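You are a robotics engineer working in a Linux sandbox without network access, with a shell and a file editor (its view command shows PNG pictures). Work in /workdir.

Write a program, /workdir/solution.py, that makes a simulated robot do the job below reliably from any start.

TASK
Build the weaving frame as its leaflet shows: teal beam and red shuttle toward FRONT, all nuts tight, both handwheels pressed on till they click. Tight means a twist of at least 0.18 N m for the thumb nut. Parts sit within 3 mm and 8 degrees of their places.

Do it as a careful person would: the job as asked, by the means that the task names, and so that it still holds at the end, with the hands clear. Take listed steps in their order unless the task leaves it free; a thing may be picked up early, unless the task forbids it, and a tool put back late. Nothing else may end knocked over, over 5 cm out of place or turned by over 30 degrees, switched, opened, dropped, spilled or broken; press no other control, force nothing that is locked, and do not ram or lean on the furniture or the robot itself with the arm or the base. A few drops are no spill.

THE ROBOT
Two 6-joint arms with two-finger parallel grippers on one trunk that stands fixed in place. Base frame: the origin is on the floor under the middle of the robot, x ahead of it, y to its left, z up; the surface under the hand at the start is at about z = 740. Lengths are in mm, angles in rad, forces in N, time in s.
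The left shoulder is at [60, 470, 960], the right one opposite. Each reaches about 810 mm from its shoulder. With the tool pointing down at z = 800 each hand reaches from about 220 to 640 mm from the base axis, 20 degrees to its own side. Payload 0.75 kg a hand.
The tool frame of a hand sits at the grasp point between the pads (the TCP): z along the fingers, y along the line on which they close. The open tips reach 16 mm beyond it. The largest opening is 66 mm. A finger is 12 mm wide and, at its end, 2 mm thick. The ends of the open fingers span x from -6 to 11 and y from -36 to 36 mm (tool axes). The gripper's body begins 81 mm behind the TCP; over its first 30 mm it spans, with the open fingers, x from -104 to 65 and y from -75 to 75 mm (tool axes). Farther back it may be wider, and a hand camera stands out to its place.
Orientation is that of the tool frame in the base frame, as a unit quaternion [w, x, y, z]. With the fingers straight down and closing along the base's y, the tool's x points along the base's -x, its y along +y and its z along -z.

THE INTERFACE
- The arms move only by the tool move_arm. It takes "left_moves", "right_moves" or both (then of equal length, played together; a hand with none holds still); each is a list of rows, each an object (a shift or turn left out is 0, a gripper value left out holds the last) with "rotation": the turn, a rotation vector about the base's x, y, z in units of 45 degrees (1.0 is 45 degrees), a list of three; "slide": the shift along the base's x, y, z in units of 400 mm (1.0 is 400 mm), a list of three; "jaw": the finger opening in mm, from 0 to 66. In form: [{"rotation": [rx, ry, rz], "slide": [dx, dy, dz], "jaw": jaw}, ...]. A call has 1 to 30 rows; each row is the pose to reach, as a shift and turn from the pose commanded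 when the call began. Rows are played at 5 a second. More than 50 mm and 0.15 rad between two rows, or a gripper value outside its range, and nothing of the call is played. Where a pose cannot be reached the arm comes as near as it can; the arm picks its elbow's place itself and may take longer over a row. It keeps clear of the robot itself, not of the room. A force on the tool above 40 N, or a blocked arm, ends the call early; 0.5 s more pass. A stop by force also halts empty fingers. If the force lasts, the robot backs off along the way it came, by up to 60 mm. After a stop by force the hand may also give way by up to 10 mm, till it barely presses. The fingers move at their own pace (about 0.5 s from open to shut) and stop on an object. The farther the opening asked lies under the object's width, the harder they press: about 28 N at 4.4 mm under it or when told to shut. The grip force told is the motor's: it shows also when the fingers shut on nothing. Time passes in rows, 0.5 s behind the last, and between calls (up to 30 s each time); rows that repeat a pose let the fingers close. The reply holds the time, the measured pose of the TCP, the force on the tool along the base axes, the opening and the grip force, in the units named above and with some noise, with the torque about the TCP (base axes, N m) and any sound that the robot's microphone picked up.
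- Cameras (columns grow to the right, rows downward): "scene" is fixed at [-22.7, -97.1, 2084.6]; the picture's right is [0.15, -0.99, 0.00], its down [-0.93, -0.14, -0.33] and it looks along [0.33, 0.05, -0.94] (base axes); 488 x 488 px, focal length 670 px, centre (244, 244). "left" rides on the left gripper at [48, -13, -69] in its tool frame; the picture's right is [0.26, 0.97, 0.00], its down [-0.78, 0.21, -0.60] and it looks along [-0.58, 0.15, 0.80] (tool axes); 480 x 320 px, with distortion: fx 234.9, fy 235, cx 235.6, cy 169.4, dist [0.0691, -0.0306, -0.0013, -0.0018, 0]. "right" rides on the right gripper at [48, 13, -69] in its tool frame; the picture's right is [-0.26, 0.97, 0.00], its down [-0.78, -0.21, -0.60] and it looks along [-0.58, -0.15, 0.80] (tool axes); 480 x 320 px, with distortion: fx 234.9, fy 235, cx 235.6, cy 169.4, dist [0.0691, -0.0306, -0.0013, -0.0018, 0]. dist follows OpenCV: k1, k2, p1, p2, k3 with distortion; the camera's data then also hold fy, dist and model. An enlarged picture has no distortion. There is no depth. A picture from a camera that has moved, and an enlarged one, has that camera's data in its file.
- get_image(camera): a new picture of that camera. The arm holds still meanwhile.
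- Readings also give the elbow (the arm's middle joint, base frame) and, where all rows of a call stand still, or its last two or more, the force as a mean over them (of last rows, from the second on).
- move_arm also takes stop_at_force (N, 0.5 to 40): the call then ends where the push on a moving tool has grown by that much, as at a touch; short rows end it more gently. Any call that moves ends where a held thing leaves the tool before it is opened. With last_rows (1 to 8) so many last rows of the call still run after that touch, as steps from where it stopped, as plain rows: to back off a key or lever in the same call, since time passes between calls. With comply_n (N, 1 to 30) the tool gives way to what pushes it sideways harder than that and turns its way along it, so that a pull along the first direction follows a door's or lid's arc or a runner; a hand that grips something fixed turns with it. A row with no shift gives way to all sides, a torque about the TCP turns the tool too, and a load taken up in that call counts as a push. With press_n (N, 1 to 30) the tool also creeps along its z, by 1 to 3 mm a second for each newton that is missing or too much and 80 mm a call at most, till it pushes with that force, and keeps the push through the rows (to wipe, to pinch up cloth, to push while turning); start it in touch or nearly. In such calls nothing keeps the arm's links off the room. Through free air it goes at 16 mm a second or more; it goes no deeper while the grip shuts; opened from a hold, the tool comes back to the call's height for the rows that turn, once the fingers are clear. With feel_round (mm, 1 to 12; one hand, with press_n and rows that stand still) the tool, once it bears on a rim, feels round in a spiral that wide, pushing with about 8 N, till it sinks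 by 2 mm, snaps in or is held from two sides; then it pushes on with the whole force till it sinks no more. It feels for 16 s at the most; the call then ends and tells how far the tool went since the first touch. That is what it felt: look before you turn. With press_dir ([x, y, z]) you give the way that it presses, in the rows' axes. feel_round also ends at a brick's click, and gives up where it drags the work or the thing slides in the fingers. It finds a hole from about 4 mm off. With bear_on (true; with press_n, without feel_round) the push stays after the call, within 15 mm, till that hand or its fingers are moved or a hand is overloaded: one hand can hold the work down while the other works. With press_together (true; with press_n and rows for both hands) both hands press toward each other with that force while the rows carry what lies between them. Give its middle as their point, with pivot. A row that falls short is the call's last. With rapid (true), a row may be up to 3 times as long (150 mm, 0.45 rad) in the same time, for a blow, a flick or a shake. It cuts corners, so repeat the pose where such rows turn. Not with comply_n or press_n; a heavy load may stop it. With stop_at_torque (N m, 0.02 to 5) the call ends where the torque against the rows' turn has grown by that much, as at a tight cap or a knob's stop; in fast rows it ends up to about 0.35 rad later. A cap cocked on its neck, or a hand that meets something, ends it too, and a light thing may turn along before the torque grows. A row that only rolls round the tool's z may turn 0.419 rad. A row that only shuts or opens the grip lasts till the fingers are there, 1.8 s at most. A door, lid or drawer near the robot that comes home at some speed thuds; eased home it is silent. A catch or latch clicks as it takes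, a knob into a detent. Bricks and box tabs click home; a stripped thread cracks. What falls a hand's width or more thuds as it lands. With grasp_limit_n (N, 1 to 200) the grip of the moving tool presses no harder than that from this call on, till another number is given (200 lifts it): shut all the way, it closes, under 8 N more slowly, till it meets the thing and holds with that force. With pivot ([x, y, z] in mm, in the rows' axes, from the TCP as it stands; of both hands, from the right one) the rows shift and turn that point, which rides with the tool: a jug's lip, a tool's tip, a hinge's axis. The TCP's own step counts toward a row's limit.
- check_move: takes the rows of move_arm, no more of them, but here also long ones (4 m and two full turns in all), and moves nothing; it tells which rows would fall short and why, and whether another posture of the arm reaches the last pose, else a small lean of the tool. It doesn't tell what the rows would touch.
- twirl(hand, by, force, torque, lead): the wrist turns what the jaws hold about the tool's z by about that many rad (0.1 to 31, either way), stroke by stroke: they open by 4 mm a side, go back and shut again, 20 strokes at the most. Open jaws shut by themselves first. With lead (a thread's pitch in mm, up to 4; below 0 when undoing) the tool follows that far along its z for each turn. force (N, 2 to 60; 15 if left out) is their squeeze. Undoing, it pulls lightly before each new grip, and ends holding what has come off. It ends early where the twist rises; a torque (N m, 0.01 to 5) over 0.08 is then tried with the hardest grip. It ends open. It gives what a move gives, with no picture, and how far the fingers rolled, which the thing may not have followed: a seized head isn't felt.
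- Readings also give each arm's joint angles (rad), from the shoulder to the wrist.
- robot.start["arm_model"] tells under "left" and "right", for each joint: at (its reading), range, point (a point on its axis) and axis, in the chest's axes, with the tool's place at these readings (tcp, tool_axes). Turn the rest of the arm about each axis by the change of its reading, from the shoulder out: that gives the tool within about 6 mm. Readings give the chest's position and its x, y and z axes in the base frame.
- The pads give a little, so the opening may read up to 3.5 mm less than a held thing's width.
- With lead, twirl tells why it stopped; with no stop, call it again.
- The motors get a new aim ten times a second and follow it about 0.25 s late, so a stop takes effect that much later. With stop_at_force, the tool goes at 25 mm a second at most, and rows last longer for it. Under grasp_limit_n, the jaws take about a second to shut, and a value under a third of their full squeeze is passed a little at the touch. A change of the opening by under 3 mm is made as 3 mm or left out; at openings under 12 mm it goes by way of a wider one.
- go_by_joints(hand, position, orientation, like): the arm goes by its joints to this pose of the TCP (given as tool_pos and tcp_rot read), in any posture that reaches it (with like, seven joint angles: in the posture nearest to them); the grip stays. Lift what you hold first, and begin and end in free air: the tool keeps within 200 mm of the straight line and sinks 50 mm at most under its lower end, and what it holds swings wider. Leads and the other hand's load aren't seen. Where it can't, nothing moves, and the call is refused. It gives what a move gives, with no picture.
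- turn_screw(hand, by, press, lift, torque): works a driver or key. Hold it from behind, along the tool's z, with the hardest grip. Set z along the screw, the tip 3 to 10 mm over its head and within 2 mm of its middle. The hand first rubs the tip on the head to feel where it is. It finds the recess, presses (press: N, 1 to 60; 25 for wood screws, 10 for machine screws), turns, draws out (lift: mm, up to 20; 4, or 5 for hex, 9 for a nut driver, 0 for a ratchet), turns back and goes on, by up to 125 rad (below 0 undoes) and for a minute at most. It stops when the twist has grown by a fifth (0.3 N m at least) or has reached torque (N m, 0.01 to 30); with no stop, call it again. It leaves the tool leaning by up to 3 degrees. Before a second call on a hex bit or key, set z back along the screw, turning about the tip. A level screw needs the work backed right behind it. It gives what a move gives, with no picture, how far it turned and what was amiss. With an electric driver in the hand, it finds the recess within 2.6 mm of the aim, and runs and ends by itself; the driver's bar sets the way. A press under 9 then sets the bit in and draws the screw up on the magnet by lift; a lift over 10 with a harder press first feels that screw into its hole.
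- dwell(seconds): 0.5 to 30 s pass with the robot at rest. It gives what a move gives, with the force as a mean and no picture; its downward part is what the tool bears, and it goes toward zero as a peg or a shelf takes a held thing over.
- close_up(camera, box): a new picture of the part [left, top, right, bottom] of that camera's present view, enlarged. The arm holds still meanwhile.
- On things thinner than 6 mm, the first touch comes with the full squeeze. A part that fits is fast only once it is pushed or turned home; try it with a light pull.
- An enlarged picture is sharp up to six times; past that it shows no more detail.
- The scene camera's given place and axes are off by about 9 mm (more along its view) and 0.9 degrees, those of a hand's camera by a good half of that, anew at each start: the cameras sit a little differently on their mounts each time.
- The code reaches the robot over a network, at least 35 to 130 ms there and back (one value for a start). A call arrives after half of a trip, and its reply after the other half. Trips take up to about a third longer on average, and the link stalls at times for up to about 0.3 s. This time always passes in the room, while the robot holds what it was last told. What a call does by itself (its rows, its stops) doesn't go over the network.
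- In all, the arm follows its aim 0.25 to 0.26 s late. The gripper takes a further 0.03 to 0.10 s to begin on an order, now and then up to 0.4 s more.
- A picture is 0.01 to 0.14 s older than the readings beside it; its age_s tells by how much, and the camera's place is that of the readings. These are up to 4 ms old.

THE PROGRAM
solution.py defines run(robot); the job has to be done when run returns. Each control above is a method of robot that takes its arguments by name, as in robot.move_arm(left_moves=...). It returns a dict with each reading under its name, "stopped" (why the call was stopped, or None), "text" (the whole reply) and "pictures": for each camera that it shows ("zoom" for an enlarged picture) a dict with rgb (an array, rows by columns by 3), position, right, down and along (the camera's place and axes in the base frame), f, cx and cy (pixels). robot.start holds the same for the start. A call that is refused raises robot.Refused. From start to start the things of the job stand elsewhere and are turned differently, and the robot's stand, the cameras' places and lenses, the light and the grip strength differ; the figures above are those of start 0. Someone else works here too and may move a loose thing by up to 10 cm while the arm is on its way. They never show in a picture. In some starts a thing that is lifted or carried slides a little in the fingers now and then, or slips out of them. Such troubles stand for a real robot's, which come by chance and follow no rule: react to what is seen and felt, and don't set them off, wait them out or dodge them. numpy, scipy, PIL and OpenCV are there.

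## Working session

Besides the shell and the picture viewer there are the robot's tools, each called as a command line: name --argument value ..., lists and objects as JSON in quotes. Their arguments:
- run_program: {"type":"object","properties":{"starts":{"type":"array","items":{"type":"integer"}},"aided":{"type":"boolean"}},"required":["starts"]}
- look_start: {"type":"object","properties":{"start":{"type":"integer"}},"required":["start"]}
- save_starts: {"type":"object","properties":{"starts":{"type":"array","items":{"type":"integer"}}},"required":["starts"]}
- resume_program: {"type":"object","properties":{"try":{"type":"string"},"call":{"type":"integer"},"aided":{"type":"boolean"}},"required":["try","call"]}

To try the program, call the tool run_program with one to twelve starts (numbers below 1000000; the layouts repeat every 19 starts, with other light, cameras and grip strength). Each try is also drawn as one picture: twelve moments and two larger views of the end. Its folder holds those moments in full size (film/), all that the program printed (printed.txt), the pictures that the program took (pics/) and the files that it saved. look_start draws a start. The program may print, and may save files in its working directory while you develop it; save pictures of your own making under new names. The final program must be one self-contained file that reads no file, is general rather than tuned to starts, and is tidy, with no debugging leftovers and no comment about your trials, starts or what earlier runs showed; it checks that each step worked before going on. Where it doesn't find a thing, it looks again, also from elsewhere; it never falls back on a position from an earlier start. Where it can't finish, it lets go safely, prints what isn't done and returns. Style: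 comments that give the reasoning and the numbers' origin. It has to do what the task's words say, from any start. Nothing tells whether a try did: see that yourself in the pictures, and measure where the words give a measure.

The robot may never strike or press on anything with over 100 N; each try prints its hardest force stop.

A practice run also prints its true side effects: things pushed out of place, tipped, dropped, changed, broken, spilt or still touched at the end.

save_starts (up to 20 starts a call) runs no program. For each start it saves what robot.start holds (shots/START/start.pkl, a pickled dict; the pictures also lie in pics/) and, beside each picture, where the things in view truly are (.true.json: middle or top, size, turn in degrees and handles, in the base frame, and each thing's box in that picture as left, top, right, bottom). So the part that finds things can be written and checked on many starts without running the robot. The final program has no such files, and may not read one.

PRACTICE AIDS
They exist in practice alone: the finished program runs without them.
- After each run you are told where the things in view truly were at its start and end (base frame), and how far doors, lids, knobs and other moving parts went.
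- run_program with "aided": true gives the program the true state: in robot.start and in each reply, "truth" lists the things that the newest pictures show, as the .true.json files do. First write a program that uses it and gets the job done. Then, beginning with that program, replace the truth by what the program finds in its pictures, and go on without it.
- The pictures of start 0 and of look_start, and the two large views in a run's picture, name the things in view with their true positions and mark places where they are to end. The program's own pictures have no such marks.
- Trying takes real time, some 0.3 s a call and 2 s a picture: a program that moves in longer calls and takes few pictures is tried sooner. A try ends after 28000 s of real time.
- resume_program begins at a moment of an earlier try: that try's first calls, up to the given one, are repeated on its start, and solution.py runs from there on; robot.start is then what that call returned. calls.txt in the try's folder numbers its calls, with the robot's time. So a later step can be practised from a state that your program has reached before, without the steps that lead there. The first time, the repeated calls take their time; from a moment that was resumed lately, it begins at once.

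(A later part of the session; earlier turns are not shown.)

```bash
cd /workdir; cat src/n_job.py src/l_fastening.py
```

```text
# ======================================================================================
# The job: the leaflet's steps in their order, and carrying on when one goes wrong.
# ======================================================================================

PATIENCE = 12  # so many steps may fail with no further part getting done


class Job(Dragging):
    def __init__(self, robot):
        super().__init__(robot)
        self.settled = False  # whether the frame stands where it is to stand for the next part

    def places_for(self, part, heights, count):
        """Parking places. They stay the same from plan to plan, so that a relay keeps to its way.
        The base's board serves only if nothing will be built round the part meanwhile."""
        due = [seat.name for seat in self.due]
        board = self.base.T if part.name in due and due != ["side", "side"] else None
        return parking_places(part.name, heights, board, np.random.default_rng(self.failures), count)

    @property
    def due(self):
        """The seats of the present step that are not done."""
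        waiting = [seat for seat in self.seats if not seat.done]
        return [seat for seat in waiting if seat.step == waiting[0].step]

    def best_move(self, relays):
        """The cheapest move toward a due seat, or None. A part in the hand comes first, and
        parts near the frame are used up early, since they hem it in."""
        held = [part for part in self.loose if part.holder is not None]
        moves, places = [], {}
        for part in held or self.loose:
            seats = [seat for seat in self.due if seat.name == part.name and seat.part is None]
            seats = [seat for seat in seats if self.at_seat(part, seat)] or seats
            if not seats:
                continue
            if relays and part.name not in places:
                places[part.name] = self.places_for(part, self.heights(), 50)
            move = plan_move(self, part, seats, *places.get(part.name, ()))
            moves += [move] * bool(np.isfinite(move.cost))
        return min(moves, default=None, key=lambda move: move.cost + np.linalg.norm(
            move.part.middle - self.base.middle) / 400)

    def clearing_move(self, part, tracks=()):
        """The cheapest move that parks a part away from the frame's tracks, or None."""
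        swept = [(self.base.shape, T) for track in tracks for T in track]
        places, prices = self.places_for(part, self.heights([part], swept), 60)
        if not places:
            return None
        prices += [max(280 - abs(T[1, 3]), 0) / 100 for T in places]
        move = plan_move(self, part, [], places, prices)
        return move if np.isfinite(move.cost) else None

    def carry_out(self, move):
        arm, part, seat = move.arm, move.part, move.seat
        log('MOVE', part.name, arm.name, move.cost, 'to', seat.T[:2, 3] if seat else move.goal[:3, 3], 'lean', move.grasp[:3, 2])  #DEV
        self.grudges[part, arm, move.number] += 0.5  # should the move fail, another is tried
        if part.holder is None:
            self.take(move)
        if seat is None:
            self.park(move)
        else:
            seat.tried = True
            self.balks.append((arm, seat, self.base.T))
            self.fit_in(move)
            self.balks.pop()
        self.grudges[part, arm, move.number] -= 0.5

    def fit_in(self, move):
        if move.part.name == "wheel":
            return self.push_on(move)
        opening, witness = self.insert(move)
        if move.part.name == "nut":
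            return self.start_nut(move.arm, move.seat)
        self.let_go(move.arm, opening)
        self.confirm(witness, move.part, move.seat)

    def serves_at(self, T, blockers):
        """Whether a due seat can be served with the frame there and those parts out of the way."""
        kept = [part.T for part in self.parts]
        self.put_frame(T)
        for part in blockers:
            part.T = self.spare_pose(part)
        serves = bool(self.best_move(False) or self.best_move(True))
        for part, T in zip(self.parts, kept):
            part.T = T
        return serves

    def spare_pose(self, part):
        """A stand-in for the place where a part will be parked: by the nearer front corner."""
        return shift(*(np.array([-120, np.copysign(320, part.middle[1])]) - part.middle[:2])) @ part.T

    def make_way(self, stuck=(), thorough=False):
        """No part can go straight to its seat: relays one, clears the way or drags the frame."""
        planner, relay = DragPlanner(self, stuck, 1 if thorough else BERTH), self.best_move(True)
        # A drag ends some 4 mm and 2 degrees off its plan.
        errors = [np.zeros(6)] if thorough else [np.r_[4, 0, 0, 0, 0, yaw] for yaw in both(2 * DEG)]
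        for stand in planner.stands(90 if thorough else 30):
            blockers = [part for k, part in enumerate(planner.movable) if stand.blockers & 2 << k]
            if not stand.legs:
                if relay is not None:
                    break
                continue
            heights = self.heights(self.frame + self.aboard + blockers)
            grips = [planner.grip_for(leg, heights) for leg in stand.legs]
            if None in grips or not all(self.serves_at(nudge(stand.T, error), blockers) for error in errors):
                continue
            tracks = [planner.track(leg) for leg in stand.legs]
            log('PLAN', [(round(t[-1, 0, 3]), round(t[-1, 1, 3]), round(yaw_of(t[-1]) / DEG)) for t in tracks], [p.name for p in blockers], stand.score)  #DEV
            if not blockers:
                self.settled = len(tracks) == 1
                return self.drag(*grips[0], tracks[0])
            move = next(filter(None, (self.clearing_move(part, tracks) for part in blockers)), None)
            return self.make_way((*stuck, *blockers), thorough) if move is None else self.carry_out(move)
        if relay is not None:
            self.settled = True
            return self.carry_out(relay)
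        if not thorough:
            return self.make_way(stuck, True)
        # A part that seems out of reach may lie otherwise than it is taken to.
        parts = [part for part in self.loose if any(seat.name == part.name for seat in self.due)]
        part = parts[self.failures // 2 % len(parts)]
        raise Trouble(f"no way to bring the {part.name} to its place", part)

    def advance(self):
        for seat in self.due:
            if seat.part is not None:
                return self.tighten(seat)
        move = self.best_move(False) or self.settled and self.best_move(True)
        self.settled = bool(move) and move.seat is None
        return self.carry_out(move) if move else self.make_way()

    def withdraw(self, arm):
        """Frees a hand that is down among the parts, and takes it up. Returns the place
        where it lost its load, if it did."""
        arm.ease()
        if np.linalg.norm(arm.force) > 8:
            arm.sense()
            arm.ease()
        part, place = arm.load, None
        if part is not None and arm.opening < GRASPS[part.name].widths[part.grasp] - 4.5:
            place = part.middle * (1, 1, 0)
            part.T = part.holder = arm.load = None
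        elif part is not None and part.name == "side" and any(
                (np.abs(carry(inverse(self.base.T @ seat.T), part.world[:3, 3])) < (5, 5, 54)).all()
                for seat in self.due):
            self.release(arm, 0)  # deep on its studs, it would take the frame up with it
        for k in range(3):
            if self.heights().clear(arm.tool[None], arm.outline(), 12.0)[0]:
                break
            if arm.load is None and k == 0:
                arm.grip(arm.opening + 8)
            arm.home_in(backed_off(arm.tool, HOVER), 8, 2)
        return place

    def take_stock(self, place, suspect=None):
        """Looks whether the parts round a place are where they were; those that are not, and a
        loose one that keeps giving trouble, count as lost. Returns the view."""
        view = self.look_at(place, 210)
        for part in self.parts[1:]:
            doubted = part is suspect or part.seat is None and part.T is not None and (
                np.linalg.norm((part.middle - place)[:2]) < 130)
            if not doubted or part.holder is not None or part.T is None:
                continue
            lost = part is suspect and part.seat is None and (part.name == "cap" or self.suspicions[part] > 1)
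            if not lost and not (view and self.measure([part], [view], doubt_at_rest(part), 6)):
                close = part.name != "cap" and self.look_at(part.middle, 170, 45)
                lost = not (close and self.measure([part], [close], doubt_of(3, 3, 6, 6), 30))
            if lost:
                self.unseat(part)
                part.T = None
        return view

    def recover(self, trouble):
        """Gets the hands clear and brings what is known of the bench up to date."""
        place, suspect = trouble.place, trouble.suspect
        for arm in sorted(self.arms, key=lambda arm: arm.load is None):
            lost = self.withdraw(arm)
            place = place if lost is None else lost
        self.find_frame()
        if suspect is not None and suspect.T is not None and suspect is not self.base:
            self.suspicions[suspect] += 1
            if suspect.holder is None:
                place = suspect.middle
            elif not self.find_load(suspect.holder) or self.suspicions[suspect] % 2 == 0:
                self.put_down(suspect.holder)  # a new grasp may do better
        if place is None and self.aboard:  # what lies on the frame is apt to shift
            place = self.aboard[0].middle
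        view = None if place is None else self.take_stock(place, suspect)
        self.find_all(self.parts, [view] * (view is not None), place)
        for part in self.frame[1:]:
            if not self.at_seat(part, part.seat):
                self.unseat(part)
        for part, seat in itertools.product(self.loose, self.due):
            # A wheel counts only once it has been heard to click.
            if (part.name == seat.name != "wheel" and part.holder is None and seat.part is None
                    and self.at_seat(part, seat)):
                self.put_in(part, seat)

    def find_load(self, arm):
        """Looks for a part that has swung far in the fingers, against a plain background."""
        self.rest(arm)
        return self.measure_load(arm, [arm.look()], 2.5)

    def inspect(self):
        """A last look at every part in its seat, from nearer by where it does not show."""
        self.find_frame()
        views = [self.look_at(self.base.middle + EZ * 30, 220, heading) for heading in (-50, 50)]
        views = [view for view in views if view is not None]
        for seat in self.seats:
            if not self.sits(seat.part, seat, views):
                self.confirm(None, seat.part, seat)

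    def build(self):
        """Returns whether the frame was finished."""
        trouble, most_done, patience = None, 0, PATIENCE
        for _ in range(200):
            try:
                if not self.surveyed:
                    self.survey()
                elif trouble is not None:
                    self.recover(trouble)
                trouble = None
                checkpoint(self)  #DEV
                if not self.due:
                    self.inspect()
                    return True
                self.advance()
            except (Trouble, ArithmeticError, LookupError, ValueError, self.robot.Refused) as error:
                print(f"Trouble: {error}.")
                log('TROUBLE', str(error), '' if isinstance(error, Trouble) else __import__('traceback').format_exc())  #DEV
                checkpoint(self)  #DEV
                trouble = error if isinstance(error, Trouble) else Trouble(str(error))
                self.failures += 1
                done = sum(seat.done for seat in self.seats)
                most_done, patience = max(most_done, done), PATIENCE if done > most_done else patience - 1
                if patience == 0:
                    break
        return False

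    def stand_down(self):
        """Sets down whatever the hands hold, and takes them away from the work."""
        for arm in sorted(self.arms, key=lambda arm: arm.load is not None):
            for step in (self.withdraw, self.put_down, self.rest):
                try:
                    step(arm)
                except Trouble as error:
                    print(f"Trouble: {error}.")

    def put_down(self, arm):
        if arm.load is not None:
            move = self.clearing_move(arm.load)
            if move is None:
                raise Trouble(f"there is no place to set the {arm.load.name} down")
            self.park(move)


def run(robot):
    job = Job(robot)
    job = Job(_Counted(robot)); _LOG['bench'] = job  #DEV
    job.unfold()
    finished = job.build()
    job.stand_down()
    undone = [seat.name for seat in job.seats if not seat.done]
    log('END', finished, undone)  #DEV
    print("The weaving frame is built." if finished else f"Not done: {', '.join(undone) or 'the last check'}.")

# ======================================================================================
# Tightening the nuts and pressing the wheels on.
# ======================================================================================

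STROKE = 2.7  # the last joint rolls so far to either side
PITCH = 1.0  # a nut was seen to sink 0.86 mm in a stroke of 5.4 rad
# N m beyond the joints' friction: a third over the 0.18 asked for. The fingers slip over the
# nut's flats at about 0.45, which bounds the twist.
TIGHT = 0.24
# Where a hand can hold the frame down against a push on the rear wheel, in the base's frame,
# and at what cost; from the far side's top there is less leverage against tipping.
HOLD_DOWN = [((30, 15, BOARD), 0.0), ((30, 35, BOARD), 0.1), ((15.5, STUD_Y, SIDE_TOP), 0.5)]
LEANING = np.array([spin(EZ, azimuth * DEG) @ spin(EY, lean * DEG) @ spin(EZ, roll * DEG) @ DOWN
                    for lean in (0, 15, 30, 45, 55) for roll in range(0, 360, 30)
                    for azimuth in range(0, 360, 20 if lean else 360)])
HOLD = 24.0  # N; with the push that it takes up, it stays well under the robot's stop at 40
TIPS = PINCH + 3 * EZ
SHUT_HAND = np.r_[BODY_SKIN, finger_points(0)]


def touches(arm, spots, way, within, heights, alone=True):
    """The cheapest pose with the shut fingertips 8 mm short of one of these (point, cost)
    spots, pointing within so many degrees of the way to press. Returns cost and pose."""
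    turns = LEANING[LEANING[:, :3, 2] @ way > np.cos(within * DEG)] @ pose(-TIPS)
    tools = np.concatenate([pose(point - 8 * way) @ turns for point, _ in spots])
    cost = strain(arm, tools) + np.repeat([price for _, price in spots], len(turns))
    able = np.isfinite(cost)
    able[able] = heights.clear(tools[able], SHUT_HAND, 3.5) & heights.clear(tools[able], BODY_SKIN, 12.0)
    if not alone:
        # The other hand has yet to come 25 mm nearer.
        apart = np.minimum(*[arm.off_other(backed_off(tools[able], off), SHUT_HAND) for off in (0, HOVER)])
        apart = np.minimum(apart, arm.off_other_arm(arm.model.joints(tools[able])) - 75)
        cost[able] += np.where(apart > 35, np.clip(1 - apart / 80, 0, 1), np.inf)
    cost[~able] = np.inf
    return cost.min(), tools[cost.argmin()]


def softness(offset):
    """How far the waist's spring lets a hand give way, in mm for each N of a push along the
    base's y. offset: from the shoulder to the hand in the base's axes, as x + iy."""
    return np.abs(offset.real) * np.abs(offset) / STIFFNESS[0] / 1000


def clicked(arm):
    """Whether the last thing heard was a wheel going home, not one coming off."""
    return arm.heard[-1:] in (["snap"], ["click"])


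class Fastening(Handling):
    def __init__(self, robot):
        super().__init__(robot)
        # The robot takes an arm for blocked once its aim leads by some 90 mm, and most wheels
        # go home at 18 N. That limits how soft an arm may be toward a wheel's seat.
        self.softest = 4.3

    def stroke(self, arm):
        """Turns the nut that is between the fingers. Returns whether the twist ended it."""
        at = inverse(NUT_TWIRL)[:3, 3]
        aims, start = [], arm.q
        for angle in np.linspace(0, STROKE - arm.rolled, int((STROKE - arm.rolled) / 0.14) + 2)[1:]:
            # The nut is 3 mm off the last joint's axis; the wrist leans to make up for that.
            q = start - arm.side * angle * np.eye(6)[5]
            tools = arm.model.tool(np.r_[[start, q], q + 1e-5 * np.eye(6)[3:5]])
            spots = (tools @ pose(at))[:, :2, 3]
            q[3:5] += np.linalg.solve((spots[2:] - spots[1]).T / 1e-5, spots[0] - spots[1])
            aims.append(arm.aim + q - start)
        return "torque" in (arm.play(aims, stop_at_torque=TIGHT)["stopped"] or "")

    def start_nut(self, arm, seat):
        """The first stroke, with the nut still in the hand."""
        nut = arm.load
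        if arm.tool[2, 2] < -np.cos(4 * DEG):
            self.stroke(arm)
        self.release(arm, 40)
        self.put_in(nut, seat)

    def tighten(self, seat):
        """Runs a nut down its stud, stroke by stroke, and tightens it."""
        nut = seat.part
        tools = nut.T @ GRASPS["nut"].twins @ NUT_TWIRL
        arm = min(self.arms, key=lambda arm: np.linalg.norm(arm.tool[:3, 3] - tools[0, :3, 3])
                  + 1e3 * (arm.reaches(tools).max() < 0))
        if np.linalg.norm(arm.tool[:3, 3] - tools[0, :3, 3]) > 12:
            tool = tools[strain(arm, tools).argmin()]
            self.travel(arm, arm.model.joints(backed_off(tool, HOVER)), 40)
            self.measure_frame(arm.look())
            self.reach_for(arm, nut, inverse(nut.T) @ tool)
        stops = 0
        for _ in range(16):
            arm.roll(-STROKE - arm.rolled)
            height = self.nut_height(arm, seat)
            goal = twin_like("nut", nut.T, arm.tool @ inverse(NUT_TWIRL)) @ NUT_TWIRL
            if size_of(gap(arm.tool, goal))[1] > 2.5:
                arm.line(shift(z=1.5) @ goal, pace=8)
            for _ in range(5):
                miss = carry(goal, PINCH) - carry(arm.tool, PINCH)
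                if np.linalg.norm(miss * (1, 1, 0.5)) < 1:
                    break
                arm.steer(goal, PINCH, rise=miss[2] > 2)
            arm.grip(0)
            if abs(arm.opening - 25) > 3:
                raise Trouble(f"the fingers shut to {arm.opening} mm on the nut", nut)
            stops = stops + 1 if self.stroke(arm) else 0
            log('  stroke', height, arm.rolled, stops, arm.torque[2], arm.force, arm.opening)  #DEV
            arm.grip(40)
            nut.T = shift(z=-np.clip(height, 0, PITCH * STROKE / np.pi)) @ nut.T
            # Gleaming brass may look too near; then it is enough that it will not turn again.
            if stops > 1 and arm.rolled < 1 - STROKE or stops and self.nut_height(arm, seat) < 1.5:
                nut.T, seat.done = self.base.T @ seat.T, True
                return self.let_go(arm, 40)
        raise Trouble("a nut does not come tight", nut)

    def nut_height(self, arm, seat):
        """Measures how far a nut stands above its seat."""
        view, nut = arm.look(), seat.part
        self.measure_frame(view)
        shows = self.measure([nut], [view], doubt_of(1, 1.5, 0.3, 0.3), 4)
        off = (inverse(self.base.T @ seat.T) @ nut.T)[:3, 3]
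        if not shows or np.linalg.norm(off[:2]) > 5:
            raise Trouble("a nut is not on its stud", nut)
        nut.T = pose(nut.T[:3, 3])
        return off[2]

    def hold_spots(self, seat):
        return [(carry(self.base.T, np.array(point) * (np.sign(seat.T[0, 3]), 1, 1)), cost)
                for point, cost in HOLD_DOWN]

    def softness(self, arm, seat):
        return softness(complex(*(seat.T[:3, 3] - carry(inverse(self.base.T), arm.shoulder))[:2]))

    def hindrance(self, arm, seat):
        """What a seat costs an arm beyond its own reach: its failures with the frame standing as
        it does, and for a wheel its softness, the room before the stub and the other hand's help."""
        failures = sum(balk[:2] == (arm, seat) and apart(self.base.shape, balk[2], self.base.T) < 15
                       for balk in self.balks)
        cost = 0.7 * failures if failures < 3 else np.inf
        if seat.name != "wheel":
            return cost
        if self.softness(arm, seat) > self.softest:
            return np.inf
        cost += 0.5 * max(self.softness(arm, seat) - 3, 0)
        heights = self.heights([part for part in self.loose if part.name == "wheel" and self.at_seat(part, seat)])
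        if not heights.clear(np.array([self.base.T @ shift(y=-APPROACH) @ seat.T]), SKINS["wheel"], 3.5)[0]:
            return np.inf
        return cost + touches(arm.other, self.hold_spots(seat), -EZ, 35, heights)[0]

    def hold_down(self, arm, seat):
        """The frame slides at 9 N and a wheel takes up to 25, so one hand bears down on it."""
        cost, tool = touches(arm, self.hold_spots(seat), -EZ, 35, self.heights(), alone=False)
        if not np.isfinite(cost):
            raise Trouble(f"the {arm.name} hand has no room to hold the frame")
        arm.grip(0)
        self.travel(arm, arm.model.joints(backed_off(tool, HOVER)), alone=False)
        arm.line(tool, shift(z=-8) @ tool, pace=10)
        arm.jog(arm.q + slack(arm.q)[0] + arm.leads(TIPS, -HOLD * EZ) - arm.aim, 6)
        log('  holding', arm.force, gap(tool, arm.tool) * [1, 1, 1, 1e3, 1e3, 1e3])  #DEV

    def shove(self, arm, goal):
        """Pushes the wheel toward the frame, harder each time, till it clicks. It is rocked, so
        that it does not jam, and the hand that holds the frame takes up half of the push.
        Returns whether the robot let it finish."""
        wheel, other, way = arm.load, arm.other, self.base.T[:3, 1]
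        time, holding, last = np.arange(1, 17)[:, None] / 16, other.aim, 0.0
        rocking = np.sin(np.pi * time) * (np.sin(4 * np.pi * time) * self.base.T[:3, 0]
                                          + np.cos(4 * np.pi * time) * EZ)
        for force in (12, 18, 23, 27, 30, 1):
            short = gap(wheel.world, goal)[:3] @ way
            if force > 1 and (clicked(arm) or short < -6):  # beyond its seat, the frame is sliding
                continue
            anchor = pose(wheel.world[:3, 3] + way * max(short, 0), goal[:3, :3])
            poses = np.array([nudge(anchor, np.r_[0, 0, 0, 0.035 * (force > 1) * rock]) for rock in rocking])
            path = arm.model.joints(inverse(arm.bias) @ poses @ inverse(wheel.T))
            forces = (last + (force - last) * np.minimum(2.5 * time, 1)) * way
            last = force
            stopped = arm.play(arm.aims(path, np.zeros(6))[0] + arm.leads(wheel.T[:3, 3], forces),
                               others=holding + other.leads(TIPS, -0.45 * forces))["stopped"]
            log('  shoved', force, arm.heard, arm.force, other.force, gap(goal, wheel.world) * [1, 1, 1, 1e3, 1e3, 1e3])  #DEV
            if stopped:
                arm.ease()
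                other.ease()
                return False
        return True

    def push_on(self, move):
        """Pushes the wheel that is in the hand on its stub."""
        arm, wheel, seat = move.arm, move.part, move.seat
        goal, opening = self.best_twin(arm, self.base.T @ seat.T, -APPROACH * self.base.T[:3, 1])

        def short_by(distance):
            return twin_like("wheel", self.base.T @ shift(y=-distance) @ seat.T, goal)

        def off():
            return (inverse(self.base.T @ seat.T) @ wheel.world)[:3, 3]

        if not self.at_seat(wheel, seat):
            self.travel(arm, arm.model.joints(short_by(APPROACH) @ inverse(wheel.T)))
        self.hold_down(arm.other, seat)
        for _ in range(4):
            arm.home_in(pose(self.base.T[:3, 1] * (-22 - off()[1])) @ arm.tool, 4)
            view, arm.heard = arm.look(), []
            self.check_load(arm, [view])
            if not self.measure_frame(view):
                log('  frame unseen')  #DEV
            arm.home_in(short_by(16.5) @ inverse(wheel.T), 2, 2)
            for _ in range(9):
                if off()[1] > -10.5:
                    break
                # It is led on only while in line; the shoulder cannot do better than 1.5 mm.
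                onward, level = 2.5 * (np.hypot(off()[0], off()[2] / 2) < 1), off()[2] * (abs(off()[2]) < 1.5)
                arm.steer(shift(z=level) @ short_by(-off()[1] - onward) @ inverse(wheel.T),
                          wheel.T[:3, 3], rise=True)
            log('  touched', off(), arm.force)  #DEV
            arm.feel_in(wheel.T[:3, 3], self.base.T[:3, 1])
            if off()[1] > -9 and not self.shove(arm, short_by(0)):
                self.softest = max(0.85 * self.softness(arm, seat), 2.6)
                break
            log('  pushed', arm.heard, off(), arm.force)  #DEV
            if clicked(arm) or off()[1] > 6:
                break
        if not clicked(arm):
            arm.home_in(pose(self.base.T[:3, 1] * -30) @ arm.tool, 4)
            raise Trouble("the wheel does not click on its stub")
        self.let_go(arm, opening + 6)
        if clicked(arm):
            self.put_in(wheel, seat)
        arm.other.ease()
        arm.other.home_in(shift(z=HOVER + 15) @ arm.other.tool, 6)
        if not seat.done:
            raise Trouble("the wheel came off again", wheel)
        self.confirm(arm, wheel, seat)
```

```bash
cd /workdir; cat dev/devlog.py; cat src/m_dragging.py
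```

```text
import pickle as _pk, time as _tm, os as _os
np.set_printoptions(suppress=True,linewidth=200)
_LOGF=open('log.txt','w'); _T0=_tm.time(); _LOG=dict(n=0,calls=0,clock=0.,last=None)
def log(*a,view=None):
    if view is not None:
        _LOG['n']+=1; view.number=_LOG['n']; a=(f'#{view.number}',)+a
        _os.makedirs('views',exist_ok=True)
        b=_LOG.get('bench')
        _pk.dump(dict(rgb=cv2.imencode('.png',np.clip(np.rint(view.rgb/view.tint),0,255).astype(np.uint8))[1],tint=view.tint,f=view.f,centre=view.centre,T=view.T,
          things=[(t.name,t.T) for t in b.things if t.holder is None] if b else [],
          riders=[(t.name,T,2*t.shape.solids[1].corners[0,1] if t.name=='fingers' else None) for t,T in view.riders]),open(f'views/{view.number:03d}.pkl','wb'))
    print(f'[{_LOG["calls"]} {_LOG["clock"]:.0f}s {_tm.time()-_T0:.0f}]',*[round(float(x),2) if isinstance(x,(float,np.floating)) else np.round(x,2) if isinstance(x,np.ndarray) else x for x in a],flush=True,file=_LOGF)
class _Counted:
    def __init__(s,r): s.r=r; s.start=r.start; s.Refused=r.Refused
    def __getattr__(s,k):
        def f(**kw):
            if _tm.time()-_T0>_LOG.get('limit',7000): log('OUT OF TIME'); raise RuntimeError('dev time limit')
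            rep=getattr(s.r,k)(**kw); _LOG['calls']+=1; _LOG['clock']=rep.get('clock',_LOG['clock']); _LOG['last']=rep
            odd=[l for l in rep['text'].splitlines() if l.strip() and 'joints allow' not in l and 'stops so far' not in l and not l.startswith(('left_','right_','chest','clock'))]
            if k not in('close_up','check_move') and (rep.get('stopped') or odd): log('   >>',repr(rep.get('stopped')),' | '.join(odd)[:400])
            return rep
        return f
def checkpoint(b):
    _os.makedirs('state',exist_ok=True)
    d=dict(calls=_LOG['calls'],parts=[{k:(v.name if k=='holder' and v else b.seats.index(v) if k=='seat' and v else v) for k,v in p.__dict__.items() if k!='shape'} for p in b.parts],
      arms=[dict(model=a.model.__dict__,aim=a.aim,bias=a.bias,tint=a.tint,q=a.q) for a in b.arms],
      done=[s.done for s in b.seats],tried=[s.tried for s in b.seats],
      extra={k:v for k,v in b.__dict__.items() if isinstance(v,(np.ndarray,int,float))})
    _pk.dump(d,open(f'state/{_LOG["calls"]}.pkl','wb')); log('CHECKPOINT',_LOG['calls'])
def restore(cls,robot,path):
    d=_pk.load(open(path,'rb')); g=globals(); b=cls(robot)
    for a,s in zip(b.arms,d['arms']):
        a.model.__dict__.update(s['model']); a.read(robot.start); a.aim,a.bias,a.tint,a.q=s['aim'],s['bias'],s['tint'],s['q']
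    for p,s in zip(b.parts,d['parts']):
        p.__dict__.update(s)
        if p.T is not None: p.T=pose(p.T[:3,3],Rotation.from_matrix(p.T[:3,:3]).as_matrix())
        if p.holder: p.holder=[a for a in b.arms if a.name==p.holder][0]; p.holder.load=p
        if p.seat is not None: p.seat=b.seats[p.seat]; p.seat.part=p
    for s,f in zip(b.seats,d.get('done',[s.part is not None for s in b.seats])): s.done=f
    for s,f in zip(b.seats,d.get('tried',[])): s.tried=f
    g['_T0']=_tm.time()
    b.surveyed=True; b.__dict__.update(d['extra']); _LOG['calls']=d['calls']; _LOG['bench']=b
    return b

# ======================================================================================
# Sliding the frame. Some seats lie beyond either arm, the far nuts nearly always, so a
# hand takes the frame by a side and draws it over the mat. Here places on the mat are
# complex numbers, and a pose is a place and a heading of length one.
# ======================================================================================

HANDLES = [-98.0, -46.5, -15.5, 15.5, 46.5, 98.0]  # places along a side
GYRATION = 125.0  # the lever of the base's friction against turning
GRIP_LEVER = 40.0  # the grip holds 0.6 N m and the frame drags with 9 N; two thirds are used
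STRIDE, STRIDES = 10.0, 14
LEAD = 25.0  # the arm is soft: its aim has to be so far ahead before the frame follows
WRIST_REACH = 585.0  # from the shoulder, with the elbow still well bent
FOOTPRINT = np.array([115 + 86j, -115 + 86j, -115 - 97j, 115 - 97j])  # the wheels included
BERTH = 12.0  # what the frame keeps from everything: three times a drag's usual miss
# A corner sinks once its stud is over the mat's edge, and then it catches on the way back.
STUDS = np.array([complex(*corner) for corner in CORNERS])
CAUGHT = 22.0  # N; a free drag reads 17 at the most, and at 23 the mat comes along
# What a seat that comes within reach is worth, and what it costs to get there.
SEAT_WORTH, DRAG_COST, BLOCKER_COST = 3.5, 2.0, 2.5


def planar(points):
    return points[..., 0] + 1j * points[..., 1]


def spatial(places):
    return np.stack([places.real, places.imag, 0 * places.real], -1)


def on_mat(places, headings):
    """How far each stud stays from the mat's near and far edges, at these poses."""
    return MAT_HALF[0] - np.abs((np.asarray(places)[..., None] + np.asarray(headings)[..., None] * STUDS).real)


def drag_path(handle, way, share):
    """The base's poses, from its own frame, as a handle draws it with its middle going one
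    way and the grip bearing that share of its torque: friction's limit is an ellipsoid."""
    rate = 0.0
    for _ in range(4):
        torque = share * GRIP_LEVER * np.hypot(1, GYRATION * rate)
        rate = ((handle.conjugate() * way).imag + torque) / GYRATION ** 2 + 1e-9
    headings = np.exp(1j * rate * STRIDE * np.arange(STRIDES + 1) / abs(way + 1j * rate * handle))
    return way * (headings - 1) / (1j * rate), headings


class Stand:
    """A pose of the frame, the drags that lead to it and the loose parts that are in their way."""

    def __init__(self, place, heading, legs, blockers):
        self.place, self.heading, self.legs, self.blockers = place, heading, legs, blockers
        self.T = flat(place.real, place.imag, 0, np.angle(heading))
        self.score = self.serves = None


class DragPlanner:
    def __init__(self, bench, stuck, inset):
        """stuck: the loose parts that cannot be cleared away. inset: how far the studs are to
        stay inside the mat's edges."""
        self.bench, self.to_base, self.inset = bench, inverse(bench.base.T), inset
        self.shoulders = np.array([arm.shoulder for arm in bench.arms])
        self.bare = bench.heights(bench.parts)
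        self.framed = bench.heights(bench.loose)
        lying = [part for part in bench.loose if part.holder is None and part not in bench.aboard]
        self.movable = [part for part in lying if part.name in PARKING and part not in stuck]
        fixed = [solid.corners for solid in SHAPES["mat"].solids[1:]]
        fixed += [carry(part.T, part.shape.corners) for part in lying if part not in self.movable]
        movable = [carry(part.T, part.shape.corners) for part in self.movable]
        # Each obstacle is a few points, marked with a bit: the first for all that is fixed.
        self.points, self.bits = [], []
        for bit, outline in [(1, c) for c in fixed] + [(2 << k, c) for k, c in enumerate(movable)]:
            box_corners = cv2.boxPoints(cv2.minAreaRect(outline[:, :2].astype(np.float32)))
            ring = planar(np.r_[box_corners, box_corners[:1]])
            for a, b in zip(ring, ring[1:]):
                some = np.linspace(a, b, 2 + int(abs(b - a) / (60 if bit == 1 else 25)))[1:]
                self.points += list(some)
                self.bits += [bit] * len(some)
        self.points, self.bits = np.array(self.points), np.array(self.bits + [1] * 3)
        self._list_drags()
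        self.seats = [(seat, self._ways_to(seat)) for seat in bench.seats if seat.part is None]

    def wrists(self, tools):
        """For tool poses in the room: the wrists' places on the base, and how far over the
        mat from a shoulder they may be."""
        points = backed_off(tools, HOVER)[:, :3, 3] - HAND * tools[:, :3, 2]
        rise = points[:, 2] - self.shoulders[0, 2]
        return planar(carry(self.to_base, points)), np.sqrt(WRIST_REACH ** 2 - rise ** 2)

    def _list_drags(self):
        self.handles, paths, wrists, reaches, spots = [], [], [], [], []
        for side in (part for part in self.bench.frame if part.name == "side"):
            heights = self.bench.heights(self.bench.loose + [side])
            for x in HANDLES:
                tools = side.T @ np.array([g[0] for g in grasps_at((x, 0, 33), EY, 20, ASLANT)])
                cost, openings = squeeze(tools, 20, heights)
                wrist, reach = self.wrists(tools)
                reach[np.isinf(cost)] = 0
                for angle, share in itertools.product(range(0, 360, 30), (-1, 0, 1)):
                    self.handles.append((self.to_base @ tools, cost, openings))
                    spots.append(planar(carry(self.to_base @ side.T, (x, 0, 0))))
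                    paths.append(drag_path(spots[-1], np.exp(1j * angle * DEG), share))
                    wrists.append(wrist[::2])
                    reaches.append(np.maximum(reach[::2], reach[1::2]))
        self.paths, self.grips, self.reaches = np.array(paths), np.array(wrists), np.array(reaches)
        self.spots = np.array(spots)

    def _ways_to(self, seat):
        """For each arm: the wrist's places, reaches and costs with which it can serve a seat."""
        bench, grasps = self.bench, GRASPS[seat.name]
        stance = bench.base.T @ seat.last_held
        tools = stance @ grasps.twins @ grasps.poses[:, None]
        setting = holds(None, seat.name, [stance], self.framed, seat.grasps)[0]
        setting += 1.5 * (1 + tools[..., 2, 2])
        parts = [part for part in bench.loose if part.name == seat.name]
        ways = []
        for arm in bench.arms:
            taking = np.full(len(tools), MOVE_COST if seat.name in PARKING else np.inf)
            for part in parts:
                if part.holder is None:
                    taking = np.minimum(taking, holds(arm, seat.name, [part.T], self.bare)[0].min(1))
                elif part.holder is arm:
                    taking[part.grasp] = 0
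            cost = (setting + taking[:, None]).ravel()
            order = np.argsort(cost)[:np.isfinite(cost).sum()]
            wrist, reach = self.wrists(tools.reshape(-1, 4, 4)[order])
            _, first = np.unique(np.round(wrist / 20), return_index=True)
            ways.append((wrist[first], reach[first], cost[order][first]))
        return ways

    def judge(self, places, headings):
        """For poses of the frame: the worth of the seats that can be served there, in their
        order, less a little for how far off the next is; and whether any can be served."""
        worth, count = np.zeros((2, len(places)))
        going = np.ones(len(places), bool)
        shoulders = (planar(self.shoulders)[:, None] - places) / headings
        for _, group in itertools.groupby(self.seats, lambda pair: pair[0].step):
            shorts = []
            for seat, ways in group:
                gain, short = np.zeros(len(places)), np.full(len(places), 400.0)
                for own, other, (wrist, reach, cost) in zip(shoulders, shoulders[::-1], ways):
                    beyond, soft = np.abs(own[:, None] - wrist) - reach, 0
                    if seat.name == "wheel":  # the other hand, leaning, reaches 100 mm farther
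                        spot = 15.5 * np.sign(seat.T[0, 3]) + STUD_Y * 1j
                        beyond = np.maximum(beyond, np.abs(other - spot)[:, None] - WRIST_REACH - 70)
                        soft = softness(planar(seat.T[:3, 3]) - own)[:, None]
                        beyond = np.maximum(beyond, 80 * (soft + 0.15 - self.bench.softest))
                    gains = SEAT_WORTH - cost + beyond.clip(-30) / -60 - 0.5 * np.maximum(soft - 3, 0)
                    gains = np.maximum(gains, 0.5) * (beyond < 0)
                    gain = np.maximum(gain, gains.max(1, initial=0))
                    short = np.minimum(short, beyond.min(1, initial=400))
                worth += gain * going
                count += (short < 0) * going
                shorts.append(np.maximum(short, 0))
            worth -= np.sum(shorts, 0) / 50 * going
            going &= np.max(shorts, 0) == 0
        return worth, count > 0

    def clearances(self, places, headings):
        """How far the frame stays from each obstacle point and each bound, at these poses."""
        points = (self.points - places[..., None]) * headings[..., None].conj()
        points = np.maximum.reduce([points.real - FOOTPRINT[0].real, FOOTPRINT[2].real - points.real,
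                                    points.imag - FOOTPRINT[0].imag, FOOTPRINT[2].imag - points.imag])
        corners = (places[..., None] + headings[..., None] * FOOTPRINT).real
        plate = self.bench.arms[0].model.stand()[0, 3] + PLATE_FRONT
        bounds = [corners.min(-1) - plate, LEAFLET - corners.max(-1),
                  on_mat(places, headings).min(-1) + BERTH - self.inset]
        return np.concatenate([points, np.stack(bounds, -1)], -1)

    def follow_on(self, stand):
        """The poses that one more drag leads to: places, headings, blockers, drags, strides."""
        places = stand.place + stand.heading * self.paths[:, 0]
        headings = stand.heading * self.paths[:, 1]
        able = np.zeros(places.shape, bool)
        for arm, shoulder in zip(self.bench.arms, planar(self.shoulders)):
            apart_ = np.abs(((shoulder - places) / headings)[..., None] - self.grips[:, None])
            within = np.logical_and.accumulate(apart_ < self.reaches[:, None], 1).any(2)
            able |= within & (arm.load is None)
        # With the tool upright, the plate keeps a hand's aim some 235 mm ahead of the robot.
        hands = places + headings * self.spots[:, None]
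        aims = spatial(hands + LEAD / STRIDE * np.diff(hands, prepend=hands[:, :1]))
        able &= carry(inverse(self.bench.arms[0].model.stand()), aims)[..., 0] > 235
        if not stand.legs:
            # The next drag shuns the handles that have just failed. A corner that has sunk can
            # be lifted back only from near by.
            for spot in self.bench.bad_handles[-2:]:
                able &= np.abs(self.spots - planar(spot))[:, None] > 10
            room = on_mat(stand.place, stand.heading)
            able &= (np.abs(self.spots - STUDS[room.argmin()])[:, None] < 85) | (room.min() > 0)
        # Where the frame has less than its berth already, it at least comes no nearer.
        least = np.minimum(self.clearances(np.array(stand.place), np.array(stand.heading)) - 0.5, BERTH)
        bits = np.ones(places.shape, int)
        bits[able] = np.bitwise_or.reduce(self.bits * (self.clearances(places[able], headings[able]) < least), -1)
        bits[:, 0] = stand.blockers
        bits = np.bitwise_or.accumulate(bits, 1)
        drags, strides = np.nonzero((bits & 1 == 0) & (np.arange(STRIDES + 1) > 2))
        return places[drags, strides], headings[drags, strides], bits[drags, strides], drags, strides

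    def stands(self, width, depth=5):
        """Poses worth going to, best first, from a beam search over drags."""
        base = self.bench.base.T
        front = [Stand(planar(base[:3, 3]), np.exp(1j * yaw_of(base)), [], 0)]
        worth, serves = self.judge(np.array([front[0].place]), np.array([front[0].heading]))
        front[0].score, front[0].serves = worth[0], serves[0]
        found = list(front)
        for level in range(1, depth + 1) if len(self.paths) else ():
            ends = [self.follow_on(stand) for stand in front]
            if not ends:
                break
            parents = np.repeat(np.arange(len(front)), [len(end[0]) for end in ends])
            places, headings, bits, drags, strides = (np.concatenate(c) for c in zip(*ends))
            cost = DRAG_COST * level + 0.02 * strides + BLOCKER_COST * sum(
                bits >> k & 1 for k in range(1, len(self.movable) + 1))
            order = thinned(places, headings, cost, 8.0)
            worth, serves = self.judge(places[order], headings[order])
            score, before, front = worth - cost[order], front, []
            picks = thinned(places[order], headings[order], -score, 25.0)[:width]
            for k, value, good in zip(order[picks], score[picks], serves[picks]):
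                parent = before[parents[k]]
                front.append(Stand(places[k], headings[k],
                                   parent.legs + [(parent, drags[k], strides[k])], bits[k]))
                front[-1].score, front[-1].serves = value, good
            found += front
        return sorted((stand for stand in found if stand.serves), key=lambda stand: -stand.score)

    def track(self, leg):
        """The base's poses along a drag."""
        stand, drag, strides = leg
        return stand.T @ np.array([flat(p.real, p.imag, 0, np.angle(h))
                                   for p, h in self.paths[drag].T[:strides + 1]])

    def grip_for(self, leg, heights):
        """The best arm, grasp (in the base's frame) and opening for a drag, or None."""
        track, (grasps, price, openings) = self.track(leg), self.handles[leg[1]]
        tools = track[:, None] @ grasps
        led = tools[-1:].copy()
        led[..., :3, 3] += LEAD / STRIDE * (tools[-1] - tools[-2])[:, :3, 3]
        tools = np.r_[tools, led].reshape(-1, 4, 4)
        clear = heights.clear(tools, np.r_[BODY_SKIN, finger_points(38)], 6.0)
        clear[-len(grasps):] = True
        choices = []
        for arm in (arm for arm in self.bench.arms if arm.load is None):
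            cost = np.where(clear, strain(arm, tools), np.inf).reshape(-1, len(grasps)).max(0) + price
            rolls = arm.model.joints(tools)[:, 5].reshape(-1, len(grasps))
            cost[np.ptp(rolls, axis=0) > np.pi] = np.inf
            choices += [(cost.min(), arm, grasps[cost.argmin()], openings[cost.argmin()])]
        best = min(choices, key=lambda choice: choice[0])
        return best[1:] if np.isfinite(best[0]) else None


def thinned(places, headings, cost, cell):
    """The cheapest pose in each cell of so many mm, cheapest first."""
    order = np.argsort(cost)
    cells = np.rint(np.c_[places.real, places.imag, 120 * np.angle(headings)][order] / cell)
    return order[np.sort(np.unique(cells @ (1e6, 1e3, 1), return_index=True)[1])]


class Dragging(Fastening):
    def drag(self, arm, grasp, opening, track):
        """Takes the frame by a side and draws it along a track of poses."""
        self.travel(arm, arm.model.joints(backed_off(self.base.T @ grasp, HOVER)), opening)
        view = arm.look()
        if not self.measure_frame(view):
            raise Trouble("the frame is not where it was", self.base)
        self.check_mat(view)
        self.bad_handles.append(carry(grasp, PINCH))
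        self.reach_for(arm, self.base, grasp)
        arm.grip(0)
        width = arm.opening
        if abs(width - 19.5) > 3:
            raise Trouble(f"the fingers shut to {width} mm on the frame", self.base)

        def hand():
            """The fingertips' place and the heading of their closing line."""
            return flat(*carry(arm.tool, PINCH), np.arctan2(arm.tool[1, 1], arm.tool[0, 1]))

        held = inverse(self.base.T) @ hand()
        marks = track @ held
        for _ in range(len(marks) + 12):
            # The aim is led on by whatever is missing to the next mark.
            misses = gap(hand(), marks)
            nearest = np.linalg.norm(misses[:, :2], axis=1).argmin()
            step = misses[min(nearest + 1, len(marks) - 1)] * (1, 1, 0, 0, 0, 1)
            pull, T = np.linalg.norm(arm.force[:2]), hand() @ inverse(held)
            log('   drag', nearest, step[[0, 1, 5]] * [1, 1, 1e3], arm.force, arm.torque[2], arm.opening, misses[0, 2])  #DEV
            if arm.opening > width + 2 or pull > CAUGHT or np.linalg.norm(step[:2]) < 3:
                break
            # It is neither lifted nor pressed down, unless it sticks at the mat's edge.
            if pull > 15 and on_mat(planar(T[:3, 3]), np.exp(1j * yaw_of(T))).min() < 8 and misses[0, 2] > -5:
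                step = 0.25 * step + (0, 0, 4, 0, 0, 0)
            else:
                step[2] = np.clip(0.4 * arm.force[2] - 0.4, -2, 2)
            tool = inverse(arm.bias) @ nudge(hand(), 0.9 * step) @ inverse(hand()) @ arm.tool
            change = arm.model.joints(tool) - arm.q
            if arm.spare(arm.aim + change) < -0.02 or arm.jog(change, 2)["stopped"]:
                break
        arm.ease()
        T = hand() @ inverse(held)
        self.put_frame(flat(*T[:2, 3], 0, yaw_of(T)))
        log('  dragged', gap(track[-1], self.base.T)[[0, 1, 5]] * [1, 1, 1e3])  #DEV
        self.let_go(arm, opening)
        self.measure(self.frame, [arm.look()], doubt_of(2, 0.15, 0.04, 2))
        self.find_frame(arm)
        log('  measured', gap(track[-1], self.base.T)[[0, 1, 5]] * [1, 1, 1e3])  #DEV
        missing, whole = (apart(self.base.shape, T, track[-1]) for T in (self.base.T, track[0]))
        if missing > max(0.6 * whole, 20):
            raise Trouble("the frame does not follow the hand")
        self.bad_handles.clear()
```

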